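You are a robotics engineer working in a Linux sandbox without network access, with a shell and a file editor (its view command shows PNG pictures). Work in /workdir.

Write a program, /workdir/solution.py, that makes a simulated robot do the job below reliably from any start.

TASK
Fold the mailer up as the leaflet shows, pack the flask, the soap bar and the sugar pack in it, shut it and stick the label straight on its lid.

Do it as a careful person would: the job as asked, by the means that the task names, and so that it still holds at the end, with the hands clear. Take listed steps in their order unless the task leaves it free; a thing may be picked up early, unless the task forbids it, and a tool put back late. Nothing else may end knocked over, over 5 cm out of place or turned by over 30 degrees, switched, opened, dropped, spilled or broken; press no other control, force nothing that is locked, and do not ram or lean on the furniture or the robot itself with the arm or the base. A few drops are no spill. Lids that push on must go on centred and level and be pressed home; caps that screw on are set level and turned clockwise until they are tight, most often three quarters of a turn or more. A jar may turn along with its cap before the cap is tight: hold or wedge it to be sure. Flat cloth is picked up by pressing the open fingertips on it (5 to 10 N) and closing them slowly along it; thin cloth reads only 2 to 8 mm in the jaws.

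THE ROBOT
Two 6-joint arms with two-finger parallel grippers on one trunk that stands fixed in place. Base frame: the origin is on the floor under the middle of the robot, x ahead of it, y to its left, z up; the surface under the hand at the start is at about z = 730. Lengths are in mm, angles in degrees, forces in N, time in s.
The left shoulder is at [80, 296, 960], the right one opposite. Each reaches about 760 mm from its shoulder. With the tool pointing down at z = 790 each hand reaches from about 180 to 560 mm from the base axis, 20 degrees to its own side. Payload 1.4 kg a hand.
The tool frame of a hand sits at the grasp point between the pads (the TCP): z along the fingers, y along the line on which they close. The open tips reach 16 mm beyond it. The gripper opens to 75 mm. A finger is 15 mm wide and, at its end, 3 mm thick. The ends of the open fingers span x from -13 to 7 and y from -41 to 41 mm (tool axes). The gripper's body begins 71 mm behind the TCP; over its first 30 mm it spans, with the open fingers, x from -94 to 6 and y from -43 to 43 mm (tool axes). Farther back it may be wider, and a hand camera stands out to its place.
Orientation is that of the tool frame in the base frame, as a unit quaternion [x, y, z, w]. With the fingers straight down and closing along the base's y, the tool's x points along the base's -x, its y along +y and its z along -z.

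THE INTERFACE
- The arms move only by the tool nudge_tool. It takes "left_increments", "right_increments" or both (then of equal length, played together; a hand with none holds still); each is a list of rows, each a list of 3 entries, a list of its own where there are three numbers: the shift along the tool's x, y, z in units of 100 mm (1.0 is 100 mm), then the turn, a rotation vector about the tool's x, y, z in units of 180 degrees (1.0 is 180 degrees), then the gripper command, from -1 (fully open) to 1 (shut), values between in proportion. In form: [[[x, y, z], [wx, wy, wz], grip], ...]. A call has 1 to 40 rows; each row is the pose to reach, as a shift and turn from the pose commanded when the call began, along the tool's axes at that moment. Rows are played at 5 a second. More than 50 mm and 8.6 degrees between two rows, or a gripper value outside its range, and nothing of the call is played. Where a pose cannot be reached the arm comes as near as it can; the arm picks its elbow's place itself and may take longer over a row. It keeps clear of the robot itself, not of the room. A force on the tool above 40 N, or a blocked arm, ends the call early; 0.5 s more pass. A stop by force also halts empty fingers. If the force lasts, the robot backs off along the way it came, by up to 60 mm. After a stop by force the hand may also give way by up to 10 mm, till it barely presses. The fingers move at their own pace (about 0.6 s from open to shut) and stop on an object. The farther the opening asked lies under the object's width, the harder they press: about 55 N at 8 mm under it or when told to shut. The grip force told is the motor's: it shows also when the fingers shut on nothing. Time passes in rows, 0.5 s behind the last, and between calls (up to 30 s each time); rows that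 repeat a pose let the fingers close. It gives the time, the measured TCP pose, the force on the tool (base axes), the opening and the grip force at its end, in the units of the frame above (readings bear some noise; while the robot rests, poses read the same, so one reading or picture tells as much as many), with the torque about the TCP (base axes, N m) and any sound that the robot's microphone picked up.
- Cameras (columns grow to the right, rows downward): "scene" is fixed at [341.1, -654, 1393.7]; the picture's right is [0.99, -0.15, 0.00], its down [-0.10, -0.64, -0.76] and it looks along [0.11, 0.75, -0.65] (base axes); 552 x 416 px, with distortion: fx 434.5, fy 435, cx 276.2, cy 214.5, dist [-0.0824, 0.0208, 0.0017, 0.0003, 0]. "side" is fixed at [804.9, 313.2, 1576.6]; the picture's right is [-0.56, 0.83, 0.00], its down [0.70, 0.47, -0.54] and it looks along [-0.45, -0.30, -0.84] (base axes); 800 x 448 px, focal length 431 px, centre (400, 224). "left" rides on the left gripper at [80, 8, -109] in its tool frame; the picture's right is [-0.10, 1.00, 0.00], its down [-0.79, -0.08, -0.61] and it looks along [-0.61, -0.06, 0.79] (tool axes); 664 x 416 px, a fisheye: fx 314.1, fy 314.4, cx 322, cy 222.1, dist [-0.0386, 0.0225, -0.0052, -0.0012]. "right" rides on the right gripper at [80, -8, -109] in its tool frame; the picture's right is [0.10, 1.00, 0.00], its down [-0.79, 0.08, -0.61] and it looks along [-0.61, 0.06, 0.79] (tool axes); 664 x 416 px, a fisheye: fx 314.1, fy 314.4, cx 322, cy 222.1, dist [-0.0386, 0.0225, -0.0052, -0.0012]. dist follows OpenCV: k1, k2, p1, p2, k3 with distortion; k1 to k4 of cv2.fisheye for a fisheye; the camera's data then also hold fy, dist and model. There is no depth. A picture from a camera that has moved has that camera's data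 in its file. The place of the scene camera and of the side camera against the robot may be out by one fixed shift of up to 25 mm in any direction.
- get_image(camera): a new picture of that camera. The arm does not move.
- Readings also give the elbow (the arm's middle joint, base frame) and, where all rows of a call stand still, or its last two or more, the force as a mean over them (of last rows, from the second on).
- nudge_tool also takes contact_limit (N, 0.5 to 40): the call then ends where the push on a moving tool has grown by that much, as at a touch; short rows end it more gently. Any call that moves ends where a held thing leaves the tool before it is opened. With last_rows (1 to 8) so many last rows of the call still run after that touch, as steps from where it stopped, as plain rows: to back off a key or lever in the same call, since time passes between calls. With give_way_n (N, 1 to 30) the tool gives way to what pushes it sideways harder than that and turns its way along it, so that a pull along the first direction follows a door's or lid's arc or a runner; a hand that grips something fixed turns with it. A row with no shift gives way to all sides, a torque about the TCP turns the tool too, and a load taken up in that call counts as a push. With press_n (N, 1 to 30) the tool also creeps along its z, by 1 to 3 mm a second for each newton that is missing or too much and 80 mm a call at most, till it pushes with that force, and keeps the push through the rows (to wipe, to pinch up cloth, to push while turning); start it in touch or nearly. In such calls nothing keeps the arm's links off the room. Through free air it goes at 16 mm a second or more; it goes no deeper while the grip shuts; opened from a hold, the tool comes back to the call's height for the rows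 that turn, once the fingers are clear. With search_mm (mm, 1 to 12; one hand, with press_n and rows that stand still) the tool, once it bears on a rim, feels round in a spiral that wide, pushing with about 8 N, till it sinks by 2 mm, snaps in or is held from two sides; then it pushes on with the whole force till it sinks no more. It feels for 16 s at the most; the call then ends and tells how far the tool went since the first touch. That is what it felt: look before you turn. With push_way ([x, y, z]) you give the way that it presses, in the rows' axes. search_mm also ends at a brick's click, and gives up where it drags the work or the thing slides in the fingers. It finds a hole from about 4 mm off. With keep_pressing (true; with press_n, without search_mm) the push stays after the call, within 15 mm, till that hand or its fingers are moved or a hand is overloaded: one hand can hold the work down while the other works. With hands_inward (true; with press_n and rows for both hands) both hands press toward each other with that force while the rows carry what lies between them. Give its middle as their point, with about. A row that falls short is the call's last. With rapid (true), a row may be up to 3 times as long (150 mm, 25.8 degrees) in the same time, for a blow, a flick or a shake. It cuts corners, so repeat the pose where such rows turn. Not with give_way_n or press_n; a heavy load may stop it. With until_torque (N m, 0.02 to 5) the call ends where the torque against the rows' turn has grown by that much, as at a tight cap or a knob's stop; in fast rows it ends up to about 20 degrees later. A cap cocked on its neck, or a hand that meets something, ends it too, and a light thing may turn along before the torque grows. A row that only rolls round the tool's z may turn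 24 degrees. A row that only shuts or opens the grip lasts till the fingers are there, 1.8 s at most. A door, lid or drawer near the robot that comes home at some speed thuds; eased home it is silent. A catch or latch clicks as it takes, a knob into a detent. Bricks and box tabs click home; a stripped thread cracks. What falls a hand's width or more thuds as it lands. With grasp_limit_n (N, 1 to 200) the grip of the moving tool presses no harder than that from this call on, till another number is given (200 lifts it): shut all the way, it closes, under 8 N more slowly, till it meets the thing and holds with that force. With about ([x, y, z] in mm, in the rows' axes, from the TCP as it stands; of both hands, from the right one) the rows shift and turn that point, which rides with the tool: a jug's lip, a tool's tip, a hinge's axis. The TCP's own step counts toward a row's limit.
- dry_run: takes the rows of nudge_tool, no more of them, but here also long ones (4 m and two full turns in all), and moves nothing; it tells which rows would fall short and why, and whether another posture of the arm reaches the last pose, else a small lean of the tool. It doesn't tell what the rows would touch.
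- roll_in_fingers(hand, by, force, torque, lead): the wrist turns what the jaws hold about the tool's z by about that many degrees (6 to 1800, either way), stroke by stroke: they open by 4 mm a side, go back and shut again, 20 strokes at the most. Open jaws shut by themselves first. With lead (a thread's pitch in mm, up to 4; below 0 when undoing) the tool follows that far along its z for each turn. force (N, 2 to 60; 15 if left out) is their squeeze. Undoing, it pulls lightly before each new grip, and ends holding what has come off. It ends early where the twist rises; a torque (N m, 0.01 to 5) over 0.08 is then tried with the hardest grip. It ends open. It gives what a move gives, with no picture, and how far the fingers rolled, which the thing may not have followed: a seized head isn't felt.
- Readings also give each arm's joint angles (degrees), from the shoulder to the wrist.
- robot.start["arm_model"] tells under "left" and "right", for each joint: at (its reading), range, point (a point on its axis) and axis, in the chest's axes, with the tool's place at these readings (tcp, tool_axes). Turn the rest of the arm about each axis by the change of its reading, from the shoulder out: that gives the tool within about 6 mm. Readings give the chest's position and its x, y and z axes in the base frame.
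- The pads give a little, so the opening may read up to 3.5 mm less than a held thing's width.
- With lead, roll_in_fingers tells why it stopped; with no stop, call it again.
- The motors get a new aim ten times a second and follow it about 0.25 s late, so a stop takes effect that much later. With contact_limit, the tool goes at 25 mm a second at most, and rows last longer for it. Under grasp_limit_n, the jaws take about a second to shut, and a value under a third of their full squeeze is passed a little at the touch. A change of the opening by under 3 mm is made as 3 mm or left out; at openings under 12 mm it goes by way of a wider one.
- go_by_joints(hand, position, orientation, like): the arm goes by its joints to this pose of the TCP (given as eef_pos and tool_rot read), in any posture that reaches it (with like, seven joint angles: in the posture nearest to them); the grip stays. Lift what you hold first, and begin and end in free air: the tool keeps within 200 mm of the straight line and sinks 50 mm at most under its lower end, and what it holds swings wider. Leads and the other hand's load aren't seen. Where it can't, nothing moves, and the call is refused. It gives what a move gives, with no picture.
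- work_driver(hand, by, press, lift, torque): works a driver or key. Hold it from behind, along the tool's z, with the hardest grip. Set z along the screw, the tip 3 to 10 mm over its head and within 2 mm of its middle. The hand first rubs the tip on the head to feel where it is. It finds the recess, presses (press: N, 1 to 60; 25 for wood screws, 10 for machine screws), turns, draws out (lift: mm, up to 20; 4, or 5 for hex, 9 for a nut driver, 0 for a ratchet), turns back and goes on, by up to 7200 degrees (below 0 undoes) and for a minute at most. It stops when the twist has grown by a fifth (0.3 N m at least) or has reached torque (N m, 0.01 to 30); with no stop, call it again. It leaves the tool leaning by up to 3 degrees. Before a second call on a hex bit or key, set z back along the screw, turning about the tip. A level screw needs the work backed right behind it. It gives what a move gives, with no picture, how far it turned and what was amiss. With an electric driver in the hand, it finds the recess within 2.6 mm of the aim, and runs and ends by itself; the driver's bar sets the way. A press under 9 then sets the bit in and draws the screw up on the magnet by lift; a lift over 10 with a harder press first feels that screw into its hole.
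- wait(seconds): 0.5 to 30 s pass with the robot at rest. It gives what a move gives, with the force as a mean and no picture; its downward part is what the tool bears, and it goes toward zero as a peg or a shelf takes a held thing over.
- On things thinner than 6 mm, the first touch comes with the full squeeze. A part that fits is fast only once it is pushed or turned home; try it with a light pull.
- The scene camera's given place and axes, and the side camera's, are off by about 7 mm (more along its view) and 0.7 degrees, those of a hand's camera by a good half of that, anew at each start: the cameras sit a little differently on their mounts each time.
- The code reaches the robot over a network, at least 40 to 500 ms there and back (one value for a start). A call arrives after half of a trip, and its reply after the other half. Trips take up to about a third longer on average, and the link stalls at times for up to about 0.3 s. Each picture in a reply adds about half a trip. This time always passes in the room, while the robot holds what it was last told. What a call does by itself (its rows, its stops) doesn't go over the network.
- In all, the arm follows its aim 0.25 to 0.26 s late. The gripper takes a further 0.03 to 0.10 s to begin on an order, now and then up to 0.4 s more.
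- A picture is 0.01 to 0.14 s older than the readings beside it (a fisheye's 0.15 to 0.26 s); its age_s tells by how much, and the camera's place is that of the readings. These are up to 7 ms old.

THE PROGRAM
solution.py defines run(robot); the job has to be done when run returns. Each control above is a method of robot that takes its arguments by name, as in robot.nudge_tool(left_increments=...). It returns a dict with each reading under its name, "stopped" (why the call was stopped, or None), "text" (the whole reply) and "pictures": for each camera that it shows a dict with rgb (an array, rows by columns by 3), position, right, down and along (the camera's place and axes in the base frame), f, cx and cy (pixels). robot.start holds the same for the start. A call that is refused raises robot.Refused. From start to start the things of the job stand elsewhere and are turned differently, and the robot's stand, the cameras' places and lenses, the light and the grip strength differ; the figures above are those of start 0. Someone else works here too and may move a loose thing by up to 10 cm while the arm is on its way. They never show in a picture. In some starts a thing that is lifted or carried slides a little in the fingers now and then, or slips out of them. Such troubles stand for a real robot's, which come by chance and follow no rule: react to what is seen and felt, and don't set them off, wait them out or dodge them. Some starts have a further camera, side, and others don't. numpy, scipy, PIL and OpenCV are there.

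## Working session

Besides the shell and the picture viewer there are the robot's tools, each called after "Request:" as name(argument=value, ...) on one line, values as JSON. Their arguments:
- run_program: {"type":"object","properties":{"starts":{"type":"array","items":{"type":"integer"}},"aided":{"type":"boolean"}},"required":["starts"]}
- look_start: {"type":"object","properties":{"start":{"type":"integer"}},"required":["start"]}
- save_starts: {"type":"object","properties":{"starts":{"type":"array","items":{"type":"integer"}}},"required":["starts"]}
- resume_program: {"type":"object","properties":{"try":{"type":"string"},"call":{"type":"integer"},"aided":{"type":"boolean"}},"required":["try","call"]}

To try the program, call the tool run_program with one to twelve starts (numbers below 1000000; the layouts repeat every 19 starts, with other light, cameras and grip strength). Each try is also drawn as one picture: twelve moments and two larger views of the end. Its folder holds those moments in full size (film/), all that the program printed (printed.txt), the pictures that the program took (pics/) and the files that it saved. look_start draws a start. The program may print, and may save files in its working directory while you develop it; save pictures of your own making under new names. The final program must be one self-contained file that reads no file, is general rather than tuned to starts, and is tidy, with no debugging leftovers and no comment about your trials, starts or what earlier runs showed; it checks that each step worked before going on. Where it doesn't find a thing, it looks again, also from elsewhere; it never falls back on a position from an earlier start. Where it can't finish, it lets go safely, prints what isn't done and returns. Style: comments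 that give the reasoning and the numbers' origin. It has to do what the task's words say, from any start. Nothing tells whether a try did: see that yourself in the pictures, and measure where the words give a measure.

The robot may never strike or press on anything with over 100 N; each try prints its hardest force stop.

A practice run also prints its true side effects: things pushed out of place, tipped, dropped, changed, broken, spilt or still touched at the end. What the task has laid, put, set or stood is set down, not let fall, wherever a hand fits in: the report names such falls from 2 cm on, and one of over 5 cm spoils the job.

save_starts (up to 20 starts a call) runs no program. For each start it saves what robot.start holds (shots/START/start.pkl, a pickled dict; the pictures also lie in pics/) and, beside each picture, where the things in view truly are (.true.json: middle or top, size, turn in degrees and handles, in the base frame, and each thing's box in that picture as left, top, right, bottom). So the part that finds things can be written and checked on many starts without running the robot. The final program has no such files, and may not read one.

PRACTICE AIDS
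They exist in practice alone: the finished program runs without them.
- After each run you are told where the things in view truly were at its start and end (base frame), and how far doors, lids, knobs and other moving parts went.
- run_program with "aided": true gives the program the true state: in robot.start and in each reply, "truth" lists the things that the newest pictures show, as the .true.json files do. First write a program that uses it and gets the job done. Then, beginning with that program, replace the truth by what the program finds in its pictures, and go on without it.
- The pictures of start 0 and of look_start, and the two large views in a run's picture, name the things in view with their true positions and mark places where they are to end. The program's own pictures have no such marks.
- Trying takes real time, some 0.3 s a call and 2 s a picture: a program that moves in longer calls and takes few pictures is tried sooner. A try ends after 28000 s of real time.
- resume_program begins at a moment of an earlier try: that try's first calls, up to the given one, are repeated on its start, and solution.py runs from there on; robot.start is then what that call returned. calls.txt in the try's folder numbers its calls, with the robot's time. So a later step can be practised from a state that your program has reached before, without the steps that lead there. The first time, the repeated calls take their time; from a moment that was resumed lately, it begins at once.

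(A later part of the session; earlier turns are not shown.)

View /workdir/v/a.png

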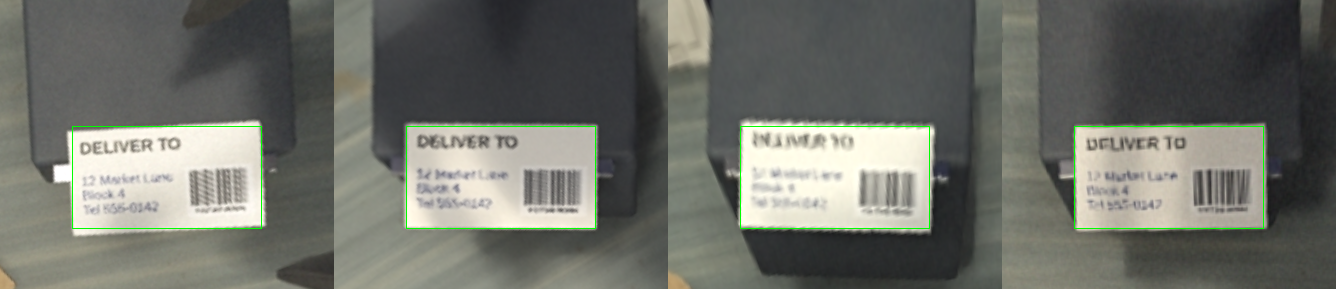

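```bash
cd /workdir; export OMP_NUM_THREADS=1 OPENBLAS_NUM_THREADS=1; python3 - <<'E'
import sys; sys.path.insert(0,'/workdir/tools')
from ed import *
sub('track','BLUR = 0.5\nNUDGE = 1\n',''); sub('track','BLUR *','0.5 *'); sub('track','+= NUDGE','+= 1')
sub('track','''changed, spread=3):
        """The mailer may have moved by about so many mm, and these creases are now expected at these angles."""''','''changed, spread=3):
        """The mailer may have moved by about so many mm, and these creases are now expected at these angles, give or take the spread."""''')
put('bot','    def glance(','    def send(','''    def glance(self, *names, moved=0, changed=None, spread=8):
        """Take pictures and bring the mailer's state up to date. Returns how many edge points fit."""
        pictures = [self.picture(name) for name in names]
        self.tracker.loosen(moved, changed or {}, spread)
        return self.tracker.update(pictures, changed or ())

    def look(self, *names, moved=2, **creases):
        """As glance; where the mailer is not as expected, all cameras search for it."""
        self.check(self.glance(*names, moved=moved, **creases) or self.glance('scene', *HANDS, moved=20, **creases),
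                   'the mailer cannot be made out')

''')
# ---- label edges
sub('find','def find_anywhere(','''def square_up(picture, T):
    """Refine the label's pose by its four edges: there the blue falls off, whatever it lies on."""
    x, y, nx, ny = np.array([(x, 23 * s, 0, s) for x in range(-36, 37, 6) for s in (1, -1)]
                            + [(42.5 * s, y, s, 0) for y in range(-18, 19, 6) for s in (1, -1)]).T[..., None]
    offsets = np.arange(-4, 6, 0.25)
    for _ in range(2):
        lines = np.stack(np.broadcast_arrays(x + nx * offsets, y + ny * offsets, 0), -1)
        blue = picture.sample(apply(T, lines), picture.colour)[0][..., 2]
        found = offsets[gaussian_filter1d(blue, 3, axis=1, order=1).argmin(1)]
        effects = np.c_[nx, ny, np.radians(x * ny - y * nx), np.ones(len(x))]       # of shift, turn and size
        fit = least_squares(lambda v: effects @ v - found, np.zeros(4), loss='soft_l1', f_scale=0.3).x
        T = T @ pose([*fit[:2], 0], rot('z', fit[2]))
    return T


def find_anywhere(''')
put('pack','    def locate(','    def verify(','''    def locate(self, name):
        """Have a close look at a thing, which may have been moved by 100 mm. Glare can hide it from one view,
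        so each look is from elsewhere; after two in vain the whole table is searched."""
        for k, slants in enumerate(((10, 30, 45), (35, 45), (20, 30, 45), (45, 35), (0, 20, 40))):
            thing = self.things[name]
            picture = self.peer(nearer(thing.T), thing.T[:3, 3], slants=slants)
            score, T = find(picture, LOOKS[name], thing.T, 130)
            if score > (0.35 if near(T, thing.T, 12, 8) else 0.55):
                moved, thing.T = gap(thing.T, T)[0], square_up(picture, T) if name == 'label' else T
                if moved < 30:
                    return
            elif k % 2:
                self.survey([name])
        raise Failure(f'the {name} cannot be made out')

''')
put('pack','    def slide(','    def work_area(','''    def slide(self, name, goal):
        """Press two fingertips on an item and draw it to the goal. They hold twice as well as the table (friction 0.7 against 0.35)."""
        def place(bearing, pitch, t):
            return between(T, goal, t) @ pose([-3, 0, 0], upright(bearing, pitch)) @ pose([-5 * np.sign(pitch), 0, -16])

        def rating(hand, *touch):
            keys = [(place(*touch, t), opening, TIP) for t in (0, 1)] + [(pose(50 * UP) @ place(*touch, 0), opening)]
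            return self.rate(hand, keys, cards=[card] * 3, but=[name])

        T, card, opening, force = self.things[name].T, self.card(), 24, 6
        hand, *touch = self.choose([(hand, bearing, pitch) for pitch in (0, 25, 45, -20) for hand in (nearer(T), other(nearer(T)))
                                    for bearing in range(-90, 270, 45)], rating, f'the {name}')
        self.park(other(hand))
        self.travel(hand, pose(50 * UP) @ place(*touch, 0), opening)
        self.verify(hand, name)
        self.creep(hand, place(*touch, 0), 36 * UP)
        self.go(hand, place(*touch, 0), push=-force * UP)
        way = unit(place(*touch, 1)[:3, 3] - place(*touch, 0)[:3, 3])
        self.go(hand, *[place(*touch, t) for t in (0.25, 0.5, 0.75, 1)], speed=8, push=force * (0.3 * way - UP))
        self.go(hand, place(*touch, 1))
        self.go(hand, pose(70 * UP) @ place(*touch, 1))

    def sweep(self, site):
        """The mailer's poses on its way to the site: straight, or round a corner if the feeder is in the way."""
        M = self.tracker.M
        shift = site[:3, 3] - M[:3, 3]
        ways = [[between(A, B, t) for A, B in ((M, corner), (corner, site)) for t in (0.5, 1)]
                for corner in (between(M, site, 0.5), pose(shift * [0, 1, 0]) @ M, pose(shift) @ M, pose(-shift) @ site)]
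        return self.best(ways, lambda *way: min(map(self.clearance, way[:-1])) / 4)[0]

    def shift(self, site):
        """Draw the mailer to the site by a panel that stands."""
        if not near(self.tracker.M, site, 7, 2.5):
            hand = self.hold_front(HANDS, (30, 65), site) if self.tracker.angles['front'] > 70 else self.hold_ear(site)
            self.go(hand, *[M @ inv(self.tracker.M) @ self.here(hand) for M in self.sweep(site)], speed=8)
            self.tracker.put(site)
            self.let_go(hand)
            self.look(hand, 'scene', moved=8)

''')
sub('pack','self.slide(name, thing.T, goal, [(-3, 0, 0)], 24)','self.slide(name, goal)')
sub('pack','''    def clear_way(self, sites):
        """Slide aside the items that lie where the mailer is to go."""''','''    def clear_way(self, sites, margin):
        """Slide aside the items that lie within this margin of where the mailer is to go."""''')
sub('pack','''.min() < 22:
                    self.locate(name)
                    self.set_aside(name, area)''','''.min() < margin:
                    self.locate(name)
                    self.set_aside(name, area, margin)''')
sub('pack','def set_aside(self, name, area):','def set_aside(self, name, area, margin=22):')
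sub('pack','''area.query(apply(goal, thing.skin()), distance_upper_bound=60)[0].min() - 28''','''area.query(apply(goal, thing.skin()), distance_upper_bound=90)[0].min() - margin - 6''')
sub('pack','''        self.check(score > 0.5, 'the label is not to be seen on the lid')
        return T''','''        self.check(score > 0.5, 'the label is not to be seen on the lid')
        return square_up(picture, T)''')
# ---- folding
sub('fold','0.58 * (peak - 11)','0.62 * (peak - 14)')
sub('fold','''        return self.rate(hand, keys, cards=[card] * 3) - (45 - tilt) / 100
''','''        return min(worth, self.rate(hand, keys, cards=[card] * 3))
''')
sub('fold','''        behind, steps, _ = self.prise_plan(name, peak, tilt)
''','''        worth = self.PRISES[tilt, pitch]
        if worth <= self.to_beat:
            return worth
        behind, steps, _ = self.prise_plan(name, peak, tilt)
''')
sub('fold','''    def prise_options(self''','''    # Tilt and pitch of the hand, and the best rating that they get: with less of either it takes more passes.
    PRISES = {(45, 30): 1, (38, 30): 0.45, (38, 15): 0.35, (30, 30): 0.3, (30, 15): 0.2, (30, 0): 0.1}

    def prise_options(self''')
sub('fold','in ((45, 30), (38, 30), (38, 15), (30, 30), (30, 15), (30, 0))','in self.PRISES')
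sub('fold','''    def fold_front_ear(''','''    def hold_ear(self, site):
        """Hold the blank by a back ear that stands, in a way that fits at the site as well. Returns the hand."""
        move, card = site @ inv(self.tracker.M), self.card()

        def place(hand, side, slant, flip):
            s = SIDES[side]
            return self.pinch_pose(side + ' back ear', (s * 136, 86), 90 + s * (90 + slant), flip * s)

        def rating(*option):
            T = place(*option)
            return self.rate(option[0], [(A @ T @ pose([0, 0, -back]), 40) for A in (np.eye(4), move) for back in (0, 65)],
                             cards=[card, card, None, None])

        options = [(hand, side, slant, flip) for flip in (1, -1) for slant in (0, -25, 25) for side in HANDS
                   for hand in (side, other(side)) if self.tracker.angles[side + ' back ear'] > 70]
        if not options:
            raise Failure('the flat blank offers no hold')
        option = self.choose(options, rating, 'a back ear')
        self.park(other(option[0]))
        self.pinch(option[0], lambda: place(*option))
        return option[0]

    def fold_front_ear(''')
sub('fold',"self.look(side, moved=3, changed={name: sprung(172)})","self.look(side, moved=3, changed={name: sprung(173)}, spread=3)")
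sub('fold',"changed=dict(zip(chain, (42, 0, 32))))","changed=dict(zip(chain, (37, 0, 39))), spread=3)")
sub('fold',"changed=dict(zip(chain, (40, 45, 10))))","changed=dict(zip(chain, (30, 52, 19))), spread=3)")
sub('fold',"self.look(other(holder), moved=8, changed={'back': end - 2, name: grip[1]})","self.look('scene', moved=10, changed={'back': end - 1, name: grip[1]}, spread=1.5)")
sub('fold',"(holder, 46, 87)","(holder, 46, 88)")
sub('fold',"[(T @ pose([0, 0, -90]), 44), (T, 44)]","[(T @ pose([0, 0, -90]), 36), (T, 36)]")
sub('fold',"self.side_pose(side, 16, 6, pitch), 44, back=90, push","self.side_pose(side, 16, 6, pitch), 36, back=90, aside=-6 * SIDES[side], push")
put('fold','    def draw_down(','    # ------------------------------------------------------------ rolling','''    def draw_down(self, side, Y, pitch):
        """Take the ears' ends higher up and push them down to the floor, which draws the walls upright.
        Till then the ears hold the rolled side up."""
        self.go(side, self.here(side))
        self.go(side, self.here(side), self.side_pose(side, Y, 26, pitch), opening=[26, 26], speed=8)
        self.go(side, self.here(side), opening=[0], speed=10, grasp_limit_n=16, hold=4)
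        self.go(side, self.side_pose(side, Y, 14, pitch), push=-14 * UP, hold=6)

''')
put('fold',"    # The two fingertips' way, as distance","    def roll_path(","""    # The two fingertips' way, as distance from the box's middle and height. The leading one stays on the middle of the
    # inner wall, leads it over the ears and folds it down; the other gets under the outer wall and pushes it upright.
    ROLL = (((183, 59), (215, 13)), ((128, 60), (160, 14)), ((118.5, 67.5), (146, 28)), ((108, 77), (134, 40)), ((87, 85), (117, 46)),
            ((71, 82), (101, 44)), ((62, 66), (102, 34)), ((70, 42), (106, 30)), ((86, 38), (106, 36)), ((99.9, 38), (100, 38)))

""")
sub('fold',"""        self.tracker.loosen(0, {f'{side} {part}': angle for part, angle in ROLLED.items()})
""","""        self.check(self.arms[side].width > 7.5, f'the {side} inner wall has not come down')     # three layers of card
        self.tracker.loosen(2, {f'{side} {part}': angle for part, angle in ROLLED.items()}, 1)
        self.go(side, self.here(side), opening=[7.5], hold=5)       # just so loose that the card can slide
""")
put('fold','    def seat(','    def press_home(','')
sub('fold','def press_tabs(self, side, forces):','def press_tabs(self, side, forces=(8, 14, 20, 26)):')
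# ---- job
put('job','    def raise_ends(','    def crease_end(','''    def raise_panel(self, site, name, least, peak):
        if self.lacks(name, least):
            self.shift(site)
            self.fold_flat(name, least, peak)

    def raise_first_ear(self):
        """Till an ear stands there is no hold to move the blank by, so the one comes first that lies better."""
        def ease(name):
            return self.best(self.prise_options(name), lambda *option: self.rate_prise(name, 178, card, *option))[1]

        self.clear_way([self.tracker.M], self.margin)
        card = self.card()
        self.fold_flat(max([side + ' back ear' for side in HANDS], key=ease), 90, 178)

''')
put('job',"        self.roll('left')","    def lock_sides(","""        self.roll('left')
        for Y in (9, -16):      # both ears at once; then, if need be, the front one alone
            if self.clicks['left'] < 2:
                self.draw_down('right', Y, pitch)
                self.press_tabs('left')
        for opening in (26, 0):
            self.go('left', self.here('left'), opening=[opening], hold=5)
        self.go('left', self.here('left'), push=-10 * UP)
        self.let_go('right', 30, 90)
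        self.tracker.loosen(3, {'front': 90, 'back': 86, 'right outer': 18})
        self.roll('right')
        self.press_tabs('right')
        for hand in HANDS:
            self.let_go(hand, 30, 90)
            self.park(hand)
        self.look('scene', moved=6, changed={'front': 89, 'back': 88, 'lid': 0, 'left outer': 90, 'right outer': 90}, spread=2)

""")
sub('job','''    """The stages of the job. Each first brings the mailer to a site, then does what is still to do, and checks it."""
''','''    """The stages of the job. Each first brings the mailer to a site, then does what is still to do, and checks it."""
    margin = 22         # mm between the card and the items on the table
''')
sub('job',"self.clear_way(self.sweep(args[0]))","self.clear_way(self.sweep(args[0]), self.margin)")
sub('job',"""            try:
                if again:""","""            self.margin = Job.margin + 10 * again
            try:
                if again:""")
put('job',"    def look(self, *names, moved=0, changed=None):","    def check(self","""    def look(self, *names, changed=None, **_):
        self.tracker.loosen(0, changed or {})

""")
put('job',"    def drag(self, site):","    def fold_flat(","""    def shift(self, site):
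        self.note(self.clearance(site) / 6 - 0.8)
        super().shift(site)
        self.tracker.put(site)

""")
sub('job',"""          ('creasing the back ears and inner walls', 'raise_ends'),
          ('raising the front wall', 'raise_front'),
""","""          ('creasing a back ear', 'raise_first_ear'),
          *[(f'creasing the {side} back ear', 'raise_panel', side + ' back ear', 90, 178) for side in HANDS],
          *[(f'creasing the {side} inner wall', 'raise_panel', side + ' inner', 44, 118) for side in HANDS],
          ('raising the front wall', 'raise_panel', 'front', 74, 150),
""")
sub('job',"AT_A_SITE = ('raise_ends', 'raise_front',","AT_A_SITE = ('raise_panel',")
# ---- dev
put('/workdir/exp/common.py','def aided_look(','    wrong = ','''def aided_look(b, *names, moved=0, changed=None, spread=8):
    d = b.robot; tr = b.tracker; ps = [b.picture(name) for name in names]
    tr.loosen(moved, changed or {}, spread)
    for k in range(len(names)): d.log[-1 - k][3].update(P=tr.P.astype(np.float64), x0=tr.x.copy(), changed=changed, moved=moved, spread=spread, true=now(d), fresh=list(d.fresh), names=names)
    if not MOCK and d.helped:
        for k, v in now(d).items(): tr.expect(tr.block['mailer'][6 + CREASES.index(k)], v, 0.3)
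    n = [tr.update(ps, changed or ())]
''')
sub('/workdir/exp/common.py','''*[f"{a}/{getattr(p, 'fit', [0, 0])[1]}" for a, p in zip(n, ps)]''','*n')
sub('/workdir/tools/replay.py',"changed=changed); t=","changed=changed,spread=ex.get('spread',3)); t=")
E
cat > /tmp/c.py <<'E'
import sys; sys.path.insert(0,'/workdir/tools')
from lib import *
for d,G,F in pickle.load(open('/tmp/labels.pkl','rb')):
    p=object.__new__(Picture); p.__dict__.update(d); S=square_up(p,F); print((inv(G)@S)[:2,3],round(yaw(inv(G)@S),1))
E
python3 /tmp/c.py; cat tools/sites.py; cat tools/mock.py
```

```text
[2.25 0.54] 0.5
[2.47 0.23] 0.0
[-0.4   1.99] 0.1
[0.73 0.34] 0.3
"""the sites that the rehearsal picks in each layout, with what stays tight"""
import sys,time; sys.path.insert(0,'/workdir/tools')
from lib import *
from multiprocessing import Pool
FOOT={0:727,1:671,2:679,3:685,4:747,5:673,6:670,7:676,8:612,9:625,10:727,11:651,12:670,13:625,14:696,15:636,16:642,17:691,18:670}
class R:
    start=pickle.load(open('/workdir/shots/12/start.pkl','rb'))
class F(Rehearsal):
    def choose(s,options,rating,what):
        o=super().choose(options,rating,what); sc=rating(*o)
        if sc<LIM:
            hand,keys,beside,cards,but=s.last; res=[]
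            for i,(k,c) in enumerate(zip(keys,cards or [None]*len(keys))):
                a=s.arms[hand]; q=a.solve(k[0],0); read,true=s.posture(hand,*k); free=true[2*len(ROUGH_FINGER):]
                j=np.minimum(q-a.range[:,0],a.range[:,1]-q).argmin(); pl=np.maximum(read[:,0]-168,read[:,2]-900)-read[:,3]
                v={f'j{j}={q[j]:.0f}' if q[2]>30 else 'reach':(a.leeway(q)-1.5)*1.5,f'plat{apply(inv(k[0]),true[pl.argmin(),:3]).round().astype(int).tolist()}':pl.min(),'table':np.min(free[:,2]-free[:,3])-738}
                if beside is not None: v.update(guard=distance(read,beside[0])-35)
                if c is not None: v['card']=np.min(c.query(free[:,:3])[0]-free[:,3]-4)
                for n,t in s.things.items():
                    if n not in but: v[n[:5]]=np.min(t.distance(true[:,:3])-true[:,3]-8)
                res+=[(x,f'k{i}:{n} {x:.0f}') for n,x in v.items()]
            s.notes.append(f'{what[4:]}{[x for x in o if np.isscalar(x)]} {min(res)[1]}')
        elif what=='the label': s.notes.append(str(o))
        return o
    def rate(s,hand,keys,beside=None,cards=None,but=()):
        s.last=hand,keys,beside,cards,but; return super().rate(hand,keys,beside,cards,but)
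LIM=float(os.environ.get('LIM',0))
def one(n):
    T=layout(n); b=Job(R()); b.tracker.put(tpose(T['mailer'])); t=time.time(); out=f'{n}:'
    for k in BOUNDS: b.things[k]=Block(tpose(T[k])@pose([0,0,-BOUNDS[k][0][2]]),BOUNDS[k])
    b.things['leaflet']=Block(pose([FOOT[n],b.tracker.M[1,3],TABLE],rot('z',-90)@rot('x',55)),((-250,0,-150),(250,325,0)))
    for i,(stage,*args) in enumerate(STAGES):
        if stage in('lock_sides','stick_label'): continue
        S=b.best_site(stage,*args); f=F(b,1e9); f.notes=[]; getattr(f,stage)(S,*args)
        if gap(S,b.tracker.M)[0]+gap(S,b.tracker.M)[1]>1: out+=f' {i}>({S[0,3]:.0f},{S[1,3]:.0f},{yaw(S):.0f})'
        if f.clearance(S)<8: out+=f' clear{f.clearance(S):.0f}'
        for k in ITEMS:
            if k in b.things and b.things[k].distance(b.work_area([S])).min()<22: out+=' move '+k[:2]; b.things[k].T=pose([0,300,0])@b.things[k].T
        if f.notes: out+=f' [{i} '+'; '.join(dict.fromkeys(f.notes))+']'
        b.arms,b.tracker=f.arms,f.tracker
        if stage=='load': del b.things[args[0]]
    return out+f' {time.time()-t:.0f}s'
if __name__=='__main__':
    with Pool(2) as p:
        for r in p.imap(one,eval(sys.argv[1])): print(r,flush=True)
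"""kinematic dry run of solution.py: prints reach failures and clearance violations"""
import os,sys,pickle,glob,time,json,numpy as np
os.makedirs('/tmp/mock',exist_ok=True); os.chdir('/tmp/mock')
g={'__name__':'sol','MOCK':True}; exec(compile(open('/workdir/solution.py').read(),'solution.py','exec'),g)
n=sys.argv[1] if len(sys.argv)>1 else 12
st=pickle.load(open(f'/workdir/shots/{n}/start.pkl','rb'))
st['truth']=[t for f in glob.glob(f'/workdir/shots/{n}/pics/*.true.json') for t in json.load(open(f))['things']]
class R:
    start=st; Refused=ZeroDivisionError
    def reply(s):
        r={k:v for k,v in st.items() if k not in('pictures','arm_model','truth')}; r['text']=''
        for h,a in s.d.bot.arms.items():
            r[h+'_joint angles']=np.insert(a.goal,2,0); r[h+'_grip_width']=a.opening
        return r
    def nudge_tool(s,**k): return s.reply()
    def wait(s,**k): return s.reply()
    def go_by_joints(s,**k): return s.reply()
    def get_image(s,camera): return dict(text='',stopped=None,pictures={camera:st['pictures'][camera]})
g['Tracker'].observe=lambda s,p,*a,**k:(setattr(p,'fit',(999,999,0,np.zeros(6))),999)[1]
g['Tracker'].search=lambda s,p:None
g['find']=lambda p,looks,T,reach:(0.9,T)
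g['match']=lambda p,looks,T,*a:(0.9,T)
TT={t['name']:t for t in st['truth']}
def tp(k,z=0): return g['pose']([*TT[k]['centre'][:2],730+z],g['rot']('z',TT[k]['yaw']))
g['find_anywhere']=lambda ps,k,m:(0.9,tp(k,-g['BOUNDS'][k][0][2]))
g['find_blank']=lambda p:(0.9,tp('mailer'))
_check=g['Bot'].check
g['Bot'].check=lambda s,c,t:_check(s,c or 'no hand' not in t,t)
_prise=g['Folder'].fold_flat
g['Folder'].fold_flat=lambda s,name,least,peak:g['Rehearsal'].fold_flat(s,name,least,peak)
follow=g['Bot'].follow
def line():
    import inspect
    return [f'{f.function}:{f.lineno}' for f in inspect.stack() if f.filename=='solution.py' and f.function not in('go','went','creep')][:2]
def checked(s,hand,joints,openings,**k):
    a=s.arms[hand]; lag=a.lag.copy(); follow(s,hand,joints,openings,**k); o=s.posture(g['other'](hand)); worst={}
    for i in list(range(0,len(joints),2))+[-1]:
        read=g['balls'](a,joints[i]+a.push,openings[i]); true=g['placed'](a,joints[i],openings[i])[1]; x=true[2*len(g['ROUGH_FINGER']):]
        v={'arms':g['distance'](true,o[1])-15,'guard':g['distance'](read,o[0])-35,'plat':np.min(np.maximum(read[:,0]-168,read[:,2]-900)-read[:,3]),'table':np.min(x[:,2]-x[:,3])-738+9*bool(len(a.load)),'joint':a.leeway(joints[i])}
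        for kk,x in v.items(): worst[kk]=min(worst.get(kk,1e9),x)
    bad={kk:round(x) for kk,x in worst.items() if x<-0.5}
    if bad: d.say('BAD',hand,line(),bad)
g['Bot'].follow=checked
r=R(); d=g['Dev'](r); r.d=d; t=time.time()
try: g['experiment'](d); msg=f"mock ok, calls {d.n-g['N0']}, {time.time()-t:.0f} s"
except Exception:
    import traceback; msg='\n'.join([l[:170] for l in traceback.format_exc().split('\n') if '~' not in l and '^' not in l][-8:])
d.txt.flush(); print(*[l[:170] for l in open('log.txt').read().split('\n') if l and 'look' not in l and 'MARK' not in l and '] l [' not in l and '] r [' not in l],msg,sep='\n')
```

```bash
cd /workdir; export OMP_NUM_THREADS=1 OPENBLAS_NUM_THREADS=1; python3 - <<'E'
import sys; sys.path.insert(0,'/workdir/tools')
from ed import *
sub('job',"""            self.clear_way(self.sweep(args[0]), self.margin)
""","")
sub('job',"""    margin = 22         # mm between the card and the items on the table
""","")
sub('job',"self.clear_way([self.tracker.M], self.margin)","self.clear_way([self.tracker.M])")
sub('pack',"""    held = None  ""","""    margin = 22         # mm between the card and the items on the table
    held = None  """)
sub('pack','''    def clear_way(self, sites, margin):
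        """Slide aside the items that lie within this margin of where the mailer is to go."""''','''    def clear_way(self, sites):
        """Slide aside the items that lie where the mailer is to go."""''')
sub('pack',"< margin:","< self.margin:"); sub('pack',"self.set_aside(name, area, margin)","self.set_aside(name, area)")
sub('pack',"area, margin=22):","area):"); sub('pack',"- margin - 6","- self.margin - 6")
sub('pack','''by a panel that stands."""
''','''by a panel that stands."""
        self.clear_way(self.sweep(site))
''')
sub('job',"""        # While the lid lies flat""","""        self.clear_way([site])
        # While the lid lies flat""")
sub('job',"""    def shift(self, site):""","""    def clear_way(self, sites):
        pass

    def sweep(self, site):
        return [site]

    def shift(self, site):""")
sub('/workdir/tools/sites.py',"""    for i,(stage,*args) in enumerate(STAGES):
        if stage in('lock_sides','stick_label'): continue
        S=b.best_site(stage,*args); f=F(b,1e9); f.notes=[]; getattr(f,stage)(S,*args)""","""    for i,(_,stage,*args) in enumerate(STAGES[:int(os.environ.get('LAST',99))+1]):
        if stage not in AT_A_SITE+('raise_first_ear',): continue
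        S=b.best_site(stage,*args) if stage in AT_A_SITE else b.tracker.M; f=F(b,1e9); f.notes=[]; getattr(f,stage)(*[S]*(stage in AT_A_SITE),*args)""")
sub('/workdir/tools/mock.py',"g['Tracker'].search=lambda s,p:None","g['Tracker'].search=lambda s,p,c:None\ng['square_up']=lambda p,T:T")
E
LIM=0.25 LAST=10 timeout 560 python3 tools/sites.py "[0,4,13,9,2,18,8,15,12,11]"
```

```text
0: 6>(371,5,-91) 10>(401,5,-91) [10 right back ear[-5, 90] k2:card 2; left back ear[46, 90] k1:card 2; right back ear[30] k1:card 1] 41s
4: 6>(370,-82,-91) 10>(410,-82,-91) [10 right back ear[-5, 90] k2:card 2; left back ear[41, 90] k2:card 0; right back ear[30] k1:card 1] 42s
13: 6>(283,23,-66) move su 7>(313,23,-60) 8>(313,23,-90) 9>(313,63,-87) 10>(423,63,-90) [10 right back ear[5, 90] k2:card 2; left back ear[46, 90] k1:card 2; right back ear[30] k1:card 1] 61s
9: [2 right back ear panel['left', np.float64(-86.0), 1, 15, 30] k1:plat[89, 9, -121] 2] 3>(283,92,-91) 5>(283,72,-100) 6>(283,132,-55) move so 7>(323,92,-52) 8>(313,112,-88) 9>(293,2,-88) clear-3 [9 front wall['left', 72, 26] k1:plat[-12, -47, -55] -5; right front ear[90, 30, 10] k5:plat[6, 40, -60] 0; right side[10] k0:plat[89, -8, -121] -3; right side[10] k1:label -12] 10>(413,212,-88) move su [10 front wall['right', 65, 34] k0:plat[-90, 47, -55] 2; right back ear[-10, 86] k2:card -3; left back ear[46, 90] k2:plat[89, 9, -121] 0; right back ear[30] k1:card 1] 101s
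2: move su 6>(356,37,-103) 9>(356,77,-100) move so 10>(416,87,-88) [10 right back ear[-5, 90] k2:card 2; left back ear[46, 90] k1:card 2; right back ear[30] k1:card 1] 56s
18: clear4 clear4 4>(269,78,-95) 5>(309,78,-95) clear8 6>(259,78,-77) [6 right inner panel['left', 0, -1, 15, 30] k1:j5=-112 4] 7>(359,88,-101) 9>(339,38,-101) clear-2 [9 right side[0] k1:label -2; right side[10] k2:label 4] 10>(409,198,-101) move so move su move fl [10 right back ear[-5, 86] k2:card -0; left back ear[46, 90] k1:card 2; right back ear[30] k1:card 1] 102s
8: clear-1 [2 left back ear panel['left', np.float64(86.0), -1, 15, 30] k1:plat[89, 9, -121] 16] clear-1 4>(256,-20,-100) 5>(296,-20,-109) move so 6>(286,40,-67) 7>(296,40,-61) 8>(306,30,-88) [8 left front ear[90, 30, 10] k5:plat[6, -40, -60] 2] 9>(306,90,-91) move fl 10>(406,100,-88) move su [10 right back ear[5, 90] k2:card 2; left back ear[51, 90] k2:plat[89, 9, -121] -3; right back ear[30] k1:card 1] 79s
15: move su move fl 4>(295,102,-84) 5>(315,82,-90) 6>(325,92,-90) 7>(325,72,-111) 8>(325,62,-96) 9>(325,122,-90) 10>(425,82,-90) [10 right back ear[5, 90] k2:card 2; left back ear[46, 90] k1:card 2; right back ear[30] k1:card 1] 50s
12: 6>(363,9,-90) 10>(403,-11,-90) [10 right back ear[5, 90] k2:card 2; left back ear[46, 90] k1:card 2; right back ear[30] k1:card 1] 50s
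11: clear1 move su clear1 4>(330,-24,-67) 5>(330,6,-100) 6>(330,36,-82) 7>(340,26,-76) 8>(340,26,-82) 9>(340,56,-82) 10>(420,86,-82) move so [10 right back ear[-5, 90] k2:card 2; left back ear[46, 90] k1:card 2; right back ear[30] k1:card 1] 63s
```

```bash
cd /workdir; export OMP_NUM_THREADS=1 OPENBLAS_NUM_THREADS=1; (LIM=0.25 LAST=10 python3 tools/sites.py "[1,3,5,6,7,10,14,16,17]" > /tmp/sites2.txt 2>&1 &) ; cat > /tmp/d.py <<'E'
import sys; sys.path.insert(0,'/workdir/tools')
from sites import *
import sites; sites.LIM=0.1
n=int(sys.argv[1]); T=layout(n); print({k:(v['centre'][:2],v['yaw']) for k,v in T.items() if k in ('mailer',*BOUNDS)})
b=Job(R())
for k in BOUNDS: b.things[k]=Block(tpose(T[k])@pose([0,0,-BOUNDS[k][0][2]]),BOUNDS[k])
b.things['leaflet']=Block(pose([FOOT[n],T['mailer']['centre'][1],TABLE],rot('z',-90)@rot('x',55)),((-250,0,-150),(250,325,0)))
b.tracker.loosen(0,{'front':78,'left back ear':101,'right back ear':101,'left front ear':99,'left outer':30,'left top':52,'left inner':19,'right inner':float(sys.argv[2])})
res=[]
for x in (310,325):
  for y in (40,80,120,160,200,240):
    for a in (-100,-90,-80,-70):
        S=pose([x,y,TABLE],rot('z',a)); b.tracker.put(S); f=F(b,1e9); f.notes=[]; f.crease_end(S,'right'); res.append((round(f.want,2),x,y,a,round(f.clearance(S)),'; '.join(f.notes)))
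for r in sorted(res)[:7]: print(*r)
E
python3 /tmp/d.py 9 44; python3 /tmp/d.py 9 70
```

```text
{'mailer': ([243.0, 152.0], -82.0), 'flask': ([220.0, 512.0], 95.0), 'soap bar': ([499.0, 383.0], 90.0), 'sugar pack': ([399.0, 474.0], -50.0), 'label': ([378.0, -180.0], -91.0)}
8.92 325 160 -90 6 right side[18] k1:label -20; right side[18] k0:plat[86, -8, -117] -4
9.5 310 160 -80 13 front wall['left', 72, 18] k1:plat[7, -47, -55] -2; right front ear[90, 30, 0] k4:guard -10; right side[18] k1:label -16; right side[10] k3:guard -13
9.87 310 160 -90 20 right side[10] k1:label -21; right side[18] k0:plat[86, -8, -117] -7
10.97 310 160 -70 14 front wall['left', 72, 18] k1:plat[7, -44, -49] -13; right front ear[90, 30, 0] k4:guard -10; right side[10] k1:label -12; right side[10] k3:guard -11
11.59 325 160 -70 0 front wall['left', 72, 18] k1:plat[7, -47, -55] -2; right front ear[90, 30, 0] k4:guard -10; right side[10] k1:label -12; right side[10] k3:reach -18
12.17 310 120 -100 13 right front ear[90, 15, 10] k4:guard -10; right side[0] k0:plat[86, -8, -117] -20; right side[0] k1:label -10
12.17 310 200 -90 20 right side[10] k2:reach -5; right side[25] k3:guard -25
{'mailer': ([243.0, 152.0], -82.0), 'flask': ([220.0, 512.0], 95.0), 'soap bar': ([499.0, 383.0], 90.0), 'sugar pack': ([399.0, 474.0], -50.0), 'label': ([378.0, -180.0], -91.0)}
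1.04 325 160 -90 6 right side[18] k0:plat[86, -8, -117] -4
1.09 310 120 -90 20 right side[18] k1:label 1; right side[10] k1:label -4
1.35 310 160 -90 20 right side[18] k0:plat[86, -8, -117] -7
1.75 325 120 -90 6 right side[18] k1:label -3; right side[18] k0:plat[86, -8, -117] -4
2.16 310 80 -90 20 right side[18] k1:label 0; right side[18] k0:plat[86, -8, -117] -7
3.6 310 120 -80 13 front wall['left', 72, 18] k1:plat[7, -47, -55] -2; right front ear[90, 30, 0] k4:guard -10; right side[18] k1:label -3; right side[0] k3:j3=88 -5
4.16 310 160 -80 13 front wall['left', 72, 18] k1:plat[7, -47, -55] -2; right front ear[90, 30, 0] k4:guard -10; right side[10] k3:guard -13
```

```bash
cd /workdir; export OMP_NUM_THREADS=1 OPENBLAS_NUM_THREADS=1; python3 - <<'E'
import sys; sys.path.insert(0,'/workdir/tools')
from ed import *
sub('job',"' inner', 44, 118)","' inner', 60, 118)")
sub('job',"""        self.look(changed={name: least})

""","""
""")
sub('job',"for rest in (0, least - 10):","for rest in (0, least - 12):")
sub('find','''def tones(colour):
    """Two hues and the brightness, against the table's.''','''def tones(colour, ground):
    """Two hues and the brightness, against the ground's.''')
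sub('find','np.add(WOOD, 15)','np.add(ground, 15)')
sub('find','def paint(looks, slope, step):','def paint(looks, slope, step, ground):'); sub('find','3), WOOD, float)','3), ground, float)')
sub('find','reach, step, turns):','reach, step, turns, ground=WOOD):')
sub('find','np.zeros(2), step)','np.zeros(2), step, ground)'); sub('find','[:2], step)','[:2], step, ground)')
sub('find','> 0)] = WOOD','> 0)] = ground'); sub('find','1.5 / step))','1.5 / step), ground)',2)
sub('find','def find(picture, looks, T, reach):','def find(picture, looks, T, reach, ground=WOOD):'); sub('find','T, *stage)','T, *stage, ground)')
sub('pack',"# the hand that carries something, and its grip","# the thing that is being carried, the hand and its grip")
sub('pack',"thing.skin()), (hand, grip)","thing.skin()), (name, hand, grip)")
put('pack',"    def pack(self","        arm, X = ",'''    def put_back(self):
        """Set the item that is being carried down where it was taken."""
        name, hand, grip = self.held
        T = self.things[name].T @ self.grip(*grip)
        self.travel(hand, pose(50 * UP) @ T)
        self.go(hand, T, speed=8)
        self.unload()
        self.let_go(hand, 70)

    def lies_in_box(self, hand, name):
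        middle = self.tracker.M @ pose([0, 0, CARD - BOUNDS[name][0][2]])
        for slants in ((15, 25, 35), (30, 40)):
            score, T = find(self.peer(hand, middle[:3, 3], 240, slants), LOOKS[name], middle, 90, CARD_COLOUR)
            if score > 0.4 and np.all(np.abs(apply(inv(middle), T[:3, 3])[:2]) < (82, 42)):
                return True
        return False

    def pack(self, name):
        """Put an item into the box. One that has slipped out of the jaws may have landed there."""
        if self.held and self.arms[self.held[1]].width < 35:
            hand = self.held[1]
            self.unload()
        else:
            if not self.held:
                self.take(name)
            hand = self.held[1]
            self.set_in(*self.held)
        self.check(self.lies_in_box(hand, name), f'the {name} does not lie in the box')
        del self.things[name]

    def set_in(self, name, hand, grip):
''')
sub('pack',"""        self.unload()
        del self.things[name]
""","""        self.unload()
""")
sub('pack','''peel it off the feeder. Returns the hand and its grip."""''','''peel it off the feeder."""''')
sub('pack','''        self.go(hand, pose(back + 35 * UP) @ T, speed=4)
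        self.go(hand, pose(95 * UP) @ T)
        return hand, grip
''','''        self.go(hand, pose(back + 35 * UP) @ T, speed=4)
        self.held = 'label', hand, grip
        self.go(hand, pose(95 * UP) @ T)
''')
sub('pack','''        self.go(hand, self.laying_pose(grip, 0, 3, 16), opening''','''        self.unload()
        self.go(hand, self.laying_pose(grip, 0, 3, 16), opening''')
put('pack','    def find_label(','    def smooth_label(','''    def find_label(self, hand):
        """The label's pose on the lid."""
        for slants in ((10, 30, 45), (35, 45)):
            picture = self.peer(hand, apply(self.tracker.M, self.LABEL_SPOT), 190, slants)
            self.look(hand)
            score, T = find(picture, LOOKS['label'][1:], self.tracker.M @ pose(self.LABEL_SPOT), 60, CARD_COLOUR)
            if score > 0.5:
                return square_up(picture, T)
        raise Failure('the label is not to be seen on the lid')

''')
put('job','    def stick_label(','    # ------------------------------------------------------------ choosing','''    def put_label_on(self):
        if not self.held:
            self.take_label()
        _, hand, grip = self.held
        self.lay_label(hand, grip)
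        self.find_label(hand)

    def stick_label(self):
        hand = nearer(self.things['label'].T)
        self.smooth_label(hand, self.find_label(hand))
        askew = yaw(inv(self.find_label(hand)) @ self.tracker.M)
        self.check(abs(askew) < 10, f'the label lies {askew:.0f} degrees askew')

''')
sub('job',"          ('sticking the label on', 'stick_label'))","          ('laying the label on the lid', 'put_label_on'),\n          ('rubbing the label down', 'stick_label'))")
sub('/workdir/exp/common.py',"""    d.wrong = wrong
""","""    if not MOCK and d.rescue:
        seen = {t['name'] for l in d.log[-len(names):] for t in l[2].get('truth') or []} | set(d.fresh)
        for k in seen & set(TRUE):
            v = d.truth[k]['now']
            if abs(tr.angles[TRUE[k]] - v) > 14: d.say('RESCUE', short(TRUE[k])); tr.expect(tr.block['mailer'][6 + CREASES.index(TRUE[k])], v, 2)
    d.wrong = wrong
""")
sub('/workdir/exp/common.py',"    Dev.helped = helped\n","""    Dev.helped = helped; Dev.rescue = globals().get('RESCUE', False)
    find0 = find
    def found(picture, looks, T, reach, ground=WOOD):
        s, T = find0(picture, looks, T, reach, ground); d = Dev.it
        n = [k for k, v in LOOKS.items() if v[-1] == looks[-1]][0]; t = d.truth.get(n)
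        if t and not MOCK: d.say('find', n[:4], f'{s:.2f}', np.r_[T[:2, 3] - t['centre'][:2] - d.off[:2], wrap(yaw(T) - t['yaw'])].round())
        return s, T
    globals()['find'] = found
""")
sub('/workdir/src/dev.py',"        s.r = robot;","        Dev.it = s; s.r = robot;")
sub('/workdir/src/dev.py',"            return r\n","            if r.get('time', 0) > globals().get('CAP', 1e9): raise RuntimeError('time cap')\n            return r\n")
sub('/workdir/tools/mock.py',"lambda p,looks,T,reach:(0.9,T)","lambda p,looks,T,*a:(0.9,T)")
open('/workdir/exp/all.py','w').write('RESCUE = True\nCAP = 3300\ndef experiment(d): whole(d)\n')
E
python3 tools/build.py all; timeout 500 python3 tools/mock.py 13 | cut -c1-110 | grep -v "panel " | tail -60; cat /tmp/sites2.txt | sed 's/right back ear\[30\] k1:card 1//;s/[a-z]* back ear\[[-0-9, ]*\] k.:card [0-9];//g'
```

```text
[40] DONE 0 find_mailer 3s
[56] DONE 1 find_things 1s
[88] DONE 2 raise_first_ear 1s
[154] ee place for the sugar pack [571. 250.] 1
[154] sugar pack left 135 0 0.8
[165] ck ear left left 0 1 1
[208] ck ear left left 0 1 1
[251] front wall right 30 34 1
[263] front wall right 72 34 1.0
[269] left front ear 90 30 10 0.7
[275] left side 0 0.6
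[300] DONE 8 crease_end 9s
[300] front wall left 72 34 1.0
[307] right front ear 90 30 0 0.7
[313] right side 0 0.8
[324] right side 10 1
[338] DONE 9 crease_end 6s
[341] ee place for the sugar pack [531. 320.] 0.3
[341] sugar pack left 135 0 0.8
[352] front wall left 65 34 1
[364] right back ear -5 90 0.1
[372] left back ear 46 90 0.1
[383] right back ear 30 0.0
[393] left side 30 -5 1.0
[430] right side 30 -5 0.9
[456] DONE 10 fold_body 50s
[456] left ridge 180 8 1
[470] right ridge 0 8 0.9
[483] DONE 11 lock_sides 1s
[486] soap bar 1 33 1
[506] DONE 12 load 3s
[508] sugar pack 1 33 1
[528] DONE 13 load 3s
[530] ee place for the flask [292. 368.] 1
[530] flask left -90 0 1
[541] flask -1 33 1
[560] DONE 14 load 3s
[560] front wall left 30 34 1
[571] lid 168 40 1 0.3
[577] tuck flap 55 0.9
[589] tuck 50 -140 1 1
[599] right wing 180 213 -1 0.6
[613] DONE 15 fold_flaps 8s
[613] front wall right 60 34 0.4
[621] left wing 180 -33 1 0.8
[636] DONE 16 fold_left_wing 2s
[636] front wall left 65 34 0.7
[648] lid 20 1
[673] label 0 40 -40 -0.2
[673] DONE 17 close 8s
[676] label 0 40 -40 -0.2
[696] DONE 18 put_label_on 1s
[699] Trouble with rubbing the label down: the right hand cannot reach that far (joints [43. 81.  5. 94. 90. 2
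[712] Trouble with rubbing the label down: the right hand cannot reach that far (joints [43. 81.  5. 94. 90. 2
[725] Trouble with rubbing the label down: the right hand cannot reach that far (joints [43. 81.  5. 94. 90. 2
[738] Trouble with rubbing the label down: the right hand cannot reach that far (joints [43. 81.  5. 94. 90. 2
[738] GIVEN UP 19
mock ok, calls 738, 187 s
1: 6>(359,-3,-100) 10>(409,-33,-94) [10   ] 78s
3: move so 5>(319,22,-102) 6>(319,22,-90) 7>(359,2,-90) 10>(409,2,-93) [10   ] 77s
5: move su 6>(370,-59,-91) clear7 clear7 clear7 9>(360,-19,-91) 10>(400,11,-91) move so [10   ] 63s
6: 6>(334,-58,-81) 7>(344,-58,-78) 8>(344,-58,-81) 9>(344,-38,-81) 10>(404,-8,-87) move fl [10   ] 76s
7: clear3 clear3 4>(351,-53,-98) 6>(361,-13,-89) move su 9>(351,-3,-83) 10>(411,27,-92) [10   ] 91s
10: 9>(348,3,-91) clear8 10>(408,43,-97) [10   ] 75s
14: 5>(323,25,-101) 6>(363,25,-89) 9>(323,25,-89) 10>(413,25,-98) [10   ] 106s
16: 5>(317,-54,-103) 6>(317,-44,-76) 7>(337,-44,-64) 8>(327,-44,-85) 9>(327,-4,-85) move so move su 10>(407,-4,-85) [10   ] 84s
```

```bash
cd /workdir; export OMP_NUM_THREADS=1 OPENBLAS_NUM_THREADS=1; python3 - <<'E'
import sys; sys.path.insert(0,'/workdir/tools')
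from ed import *
put('pack','    def smooth_label(','            self.travel(hand, pose(30 * UP) @ T, 0)','''    def smooth_label(self, L):
        """Rub the label down from its middle to both ends, in three rows a fingertip wide."""
        def place(bearing, pitch, Y):
            return L @ pose([0, Y, 0], upright(bearing, pitch)) @ pose([-5 * np.sign(pitch), 0, -16])

        def rating(hand, *touch):
            return self.rate(hand, [(place(*touch, Y), 72, TIP) for Y in (-15, 15)] + [(pose(30 * UP) @ place(*touch, 15), 0)])

        hand, *touch = self.choose([(hand, bearing, pitch) for pitch in (0, 20, 40) for hand in (nearer(L), other(nearer(L)))
                                    for bearing in (-90, 90)], rating, 'the laid label')
        self.park(other(hand))
        for Y in (0, -15, 15):
            T = place(*touch, Y)
''')
sub('job','''        hand = nearer(self.things['label'].T)
        self.smooth_label(hand, self''','''        hand = nearer(self.tracker.M)
        self.smooth_label(self''')
sub('job',"""    try:
        job.withdraw()
""","""    try:
        if job.held and job.held[0] in ITEMS:
            job.put_back()
        job.withdraw()
""")
E
mkdir -p runs/000_start13; cp /tmp/mock/mark_18.pkl runs/000_start13/; python3 tools/build.py all 0:13 18 && python3 tools/mock.py 13; rm -r runs/000_start13; python3 tools/build.py all
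df -h /workdir | tail -1
```

```text
resume 000_start13 call 696
[700] laid label left -90 0 1
[727] DONE 19 stick_label 1s
mock ok, calls 32, 1 s
/dev/vda        252G  3.7G   78G   5% /
```

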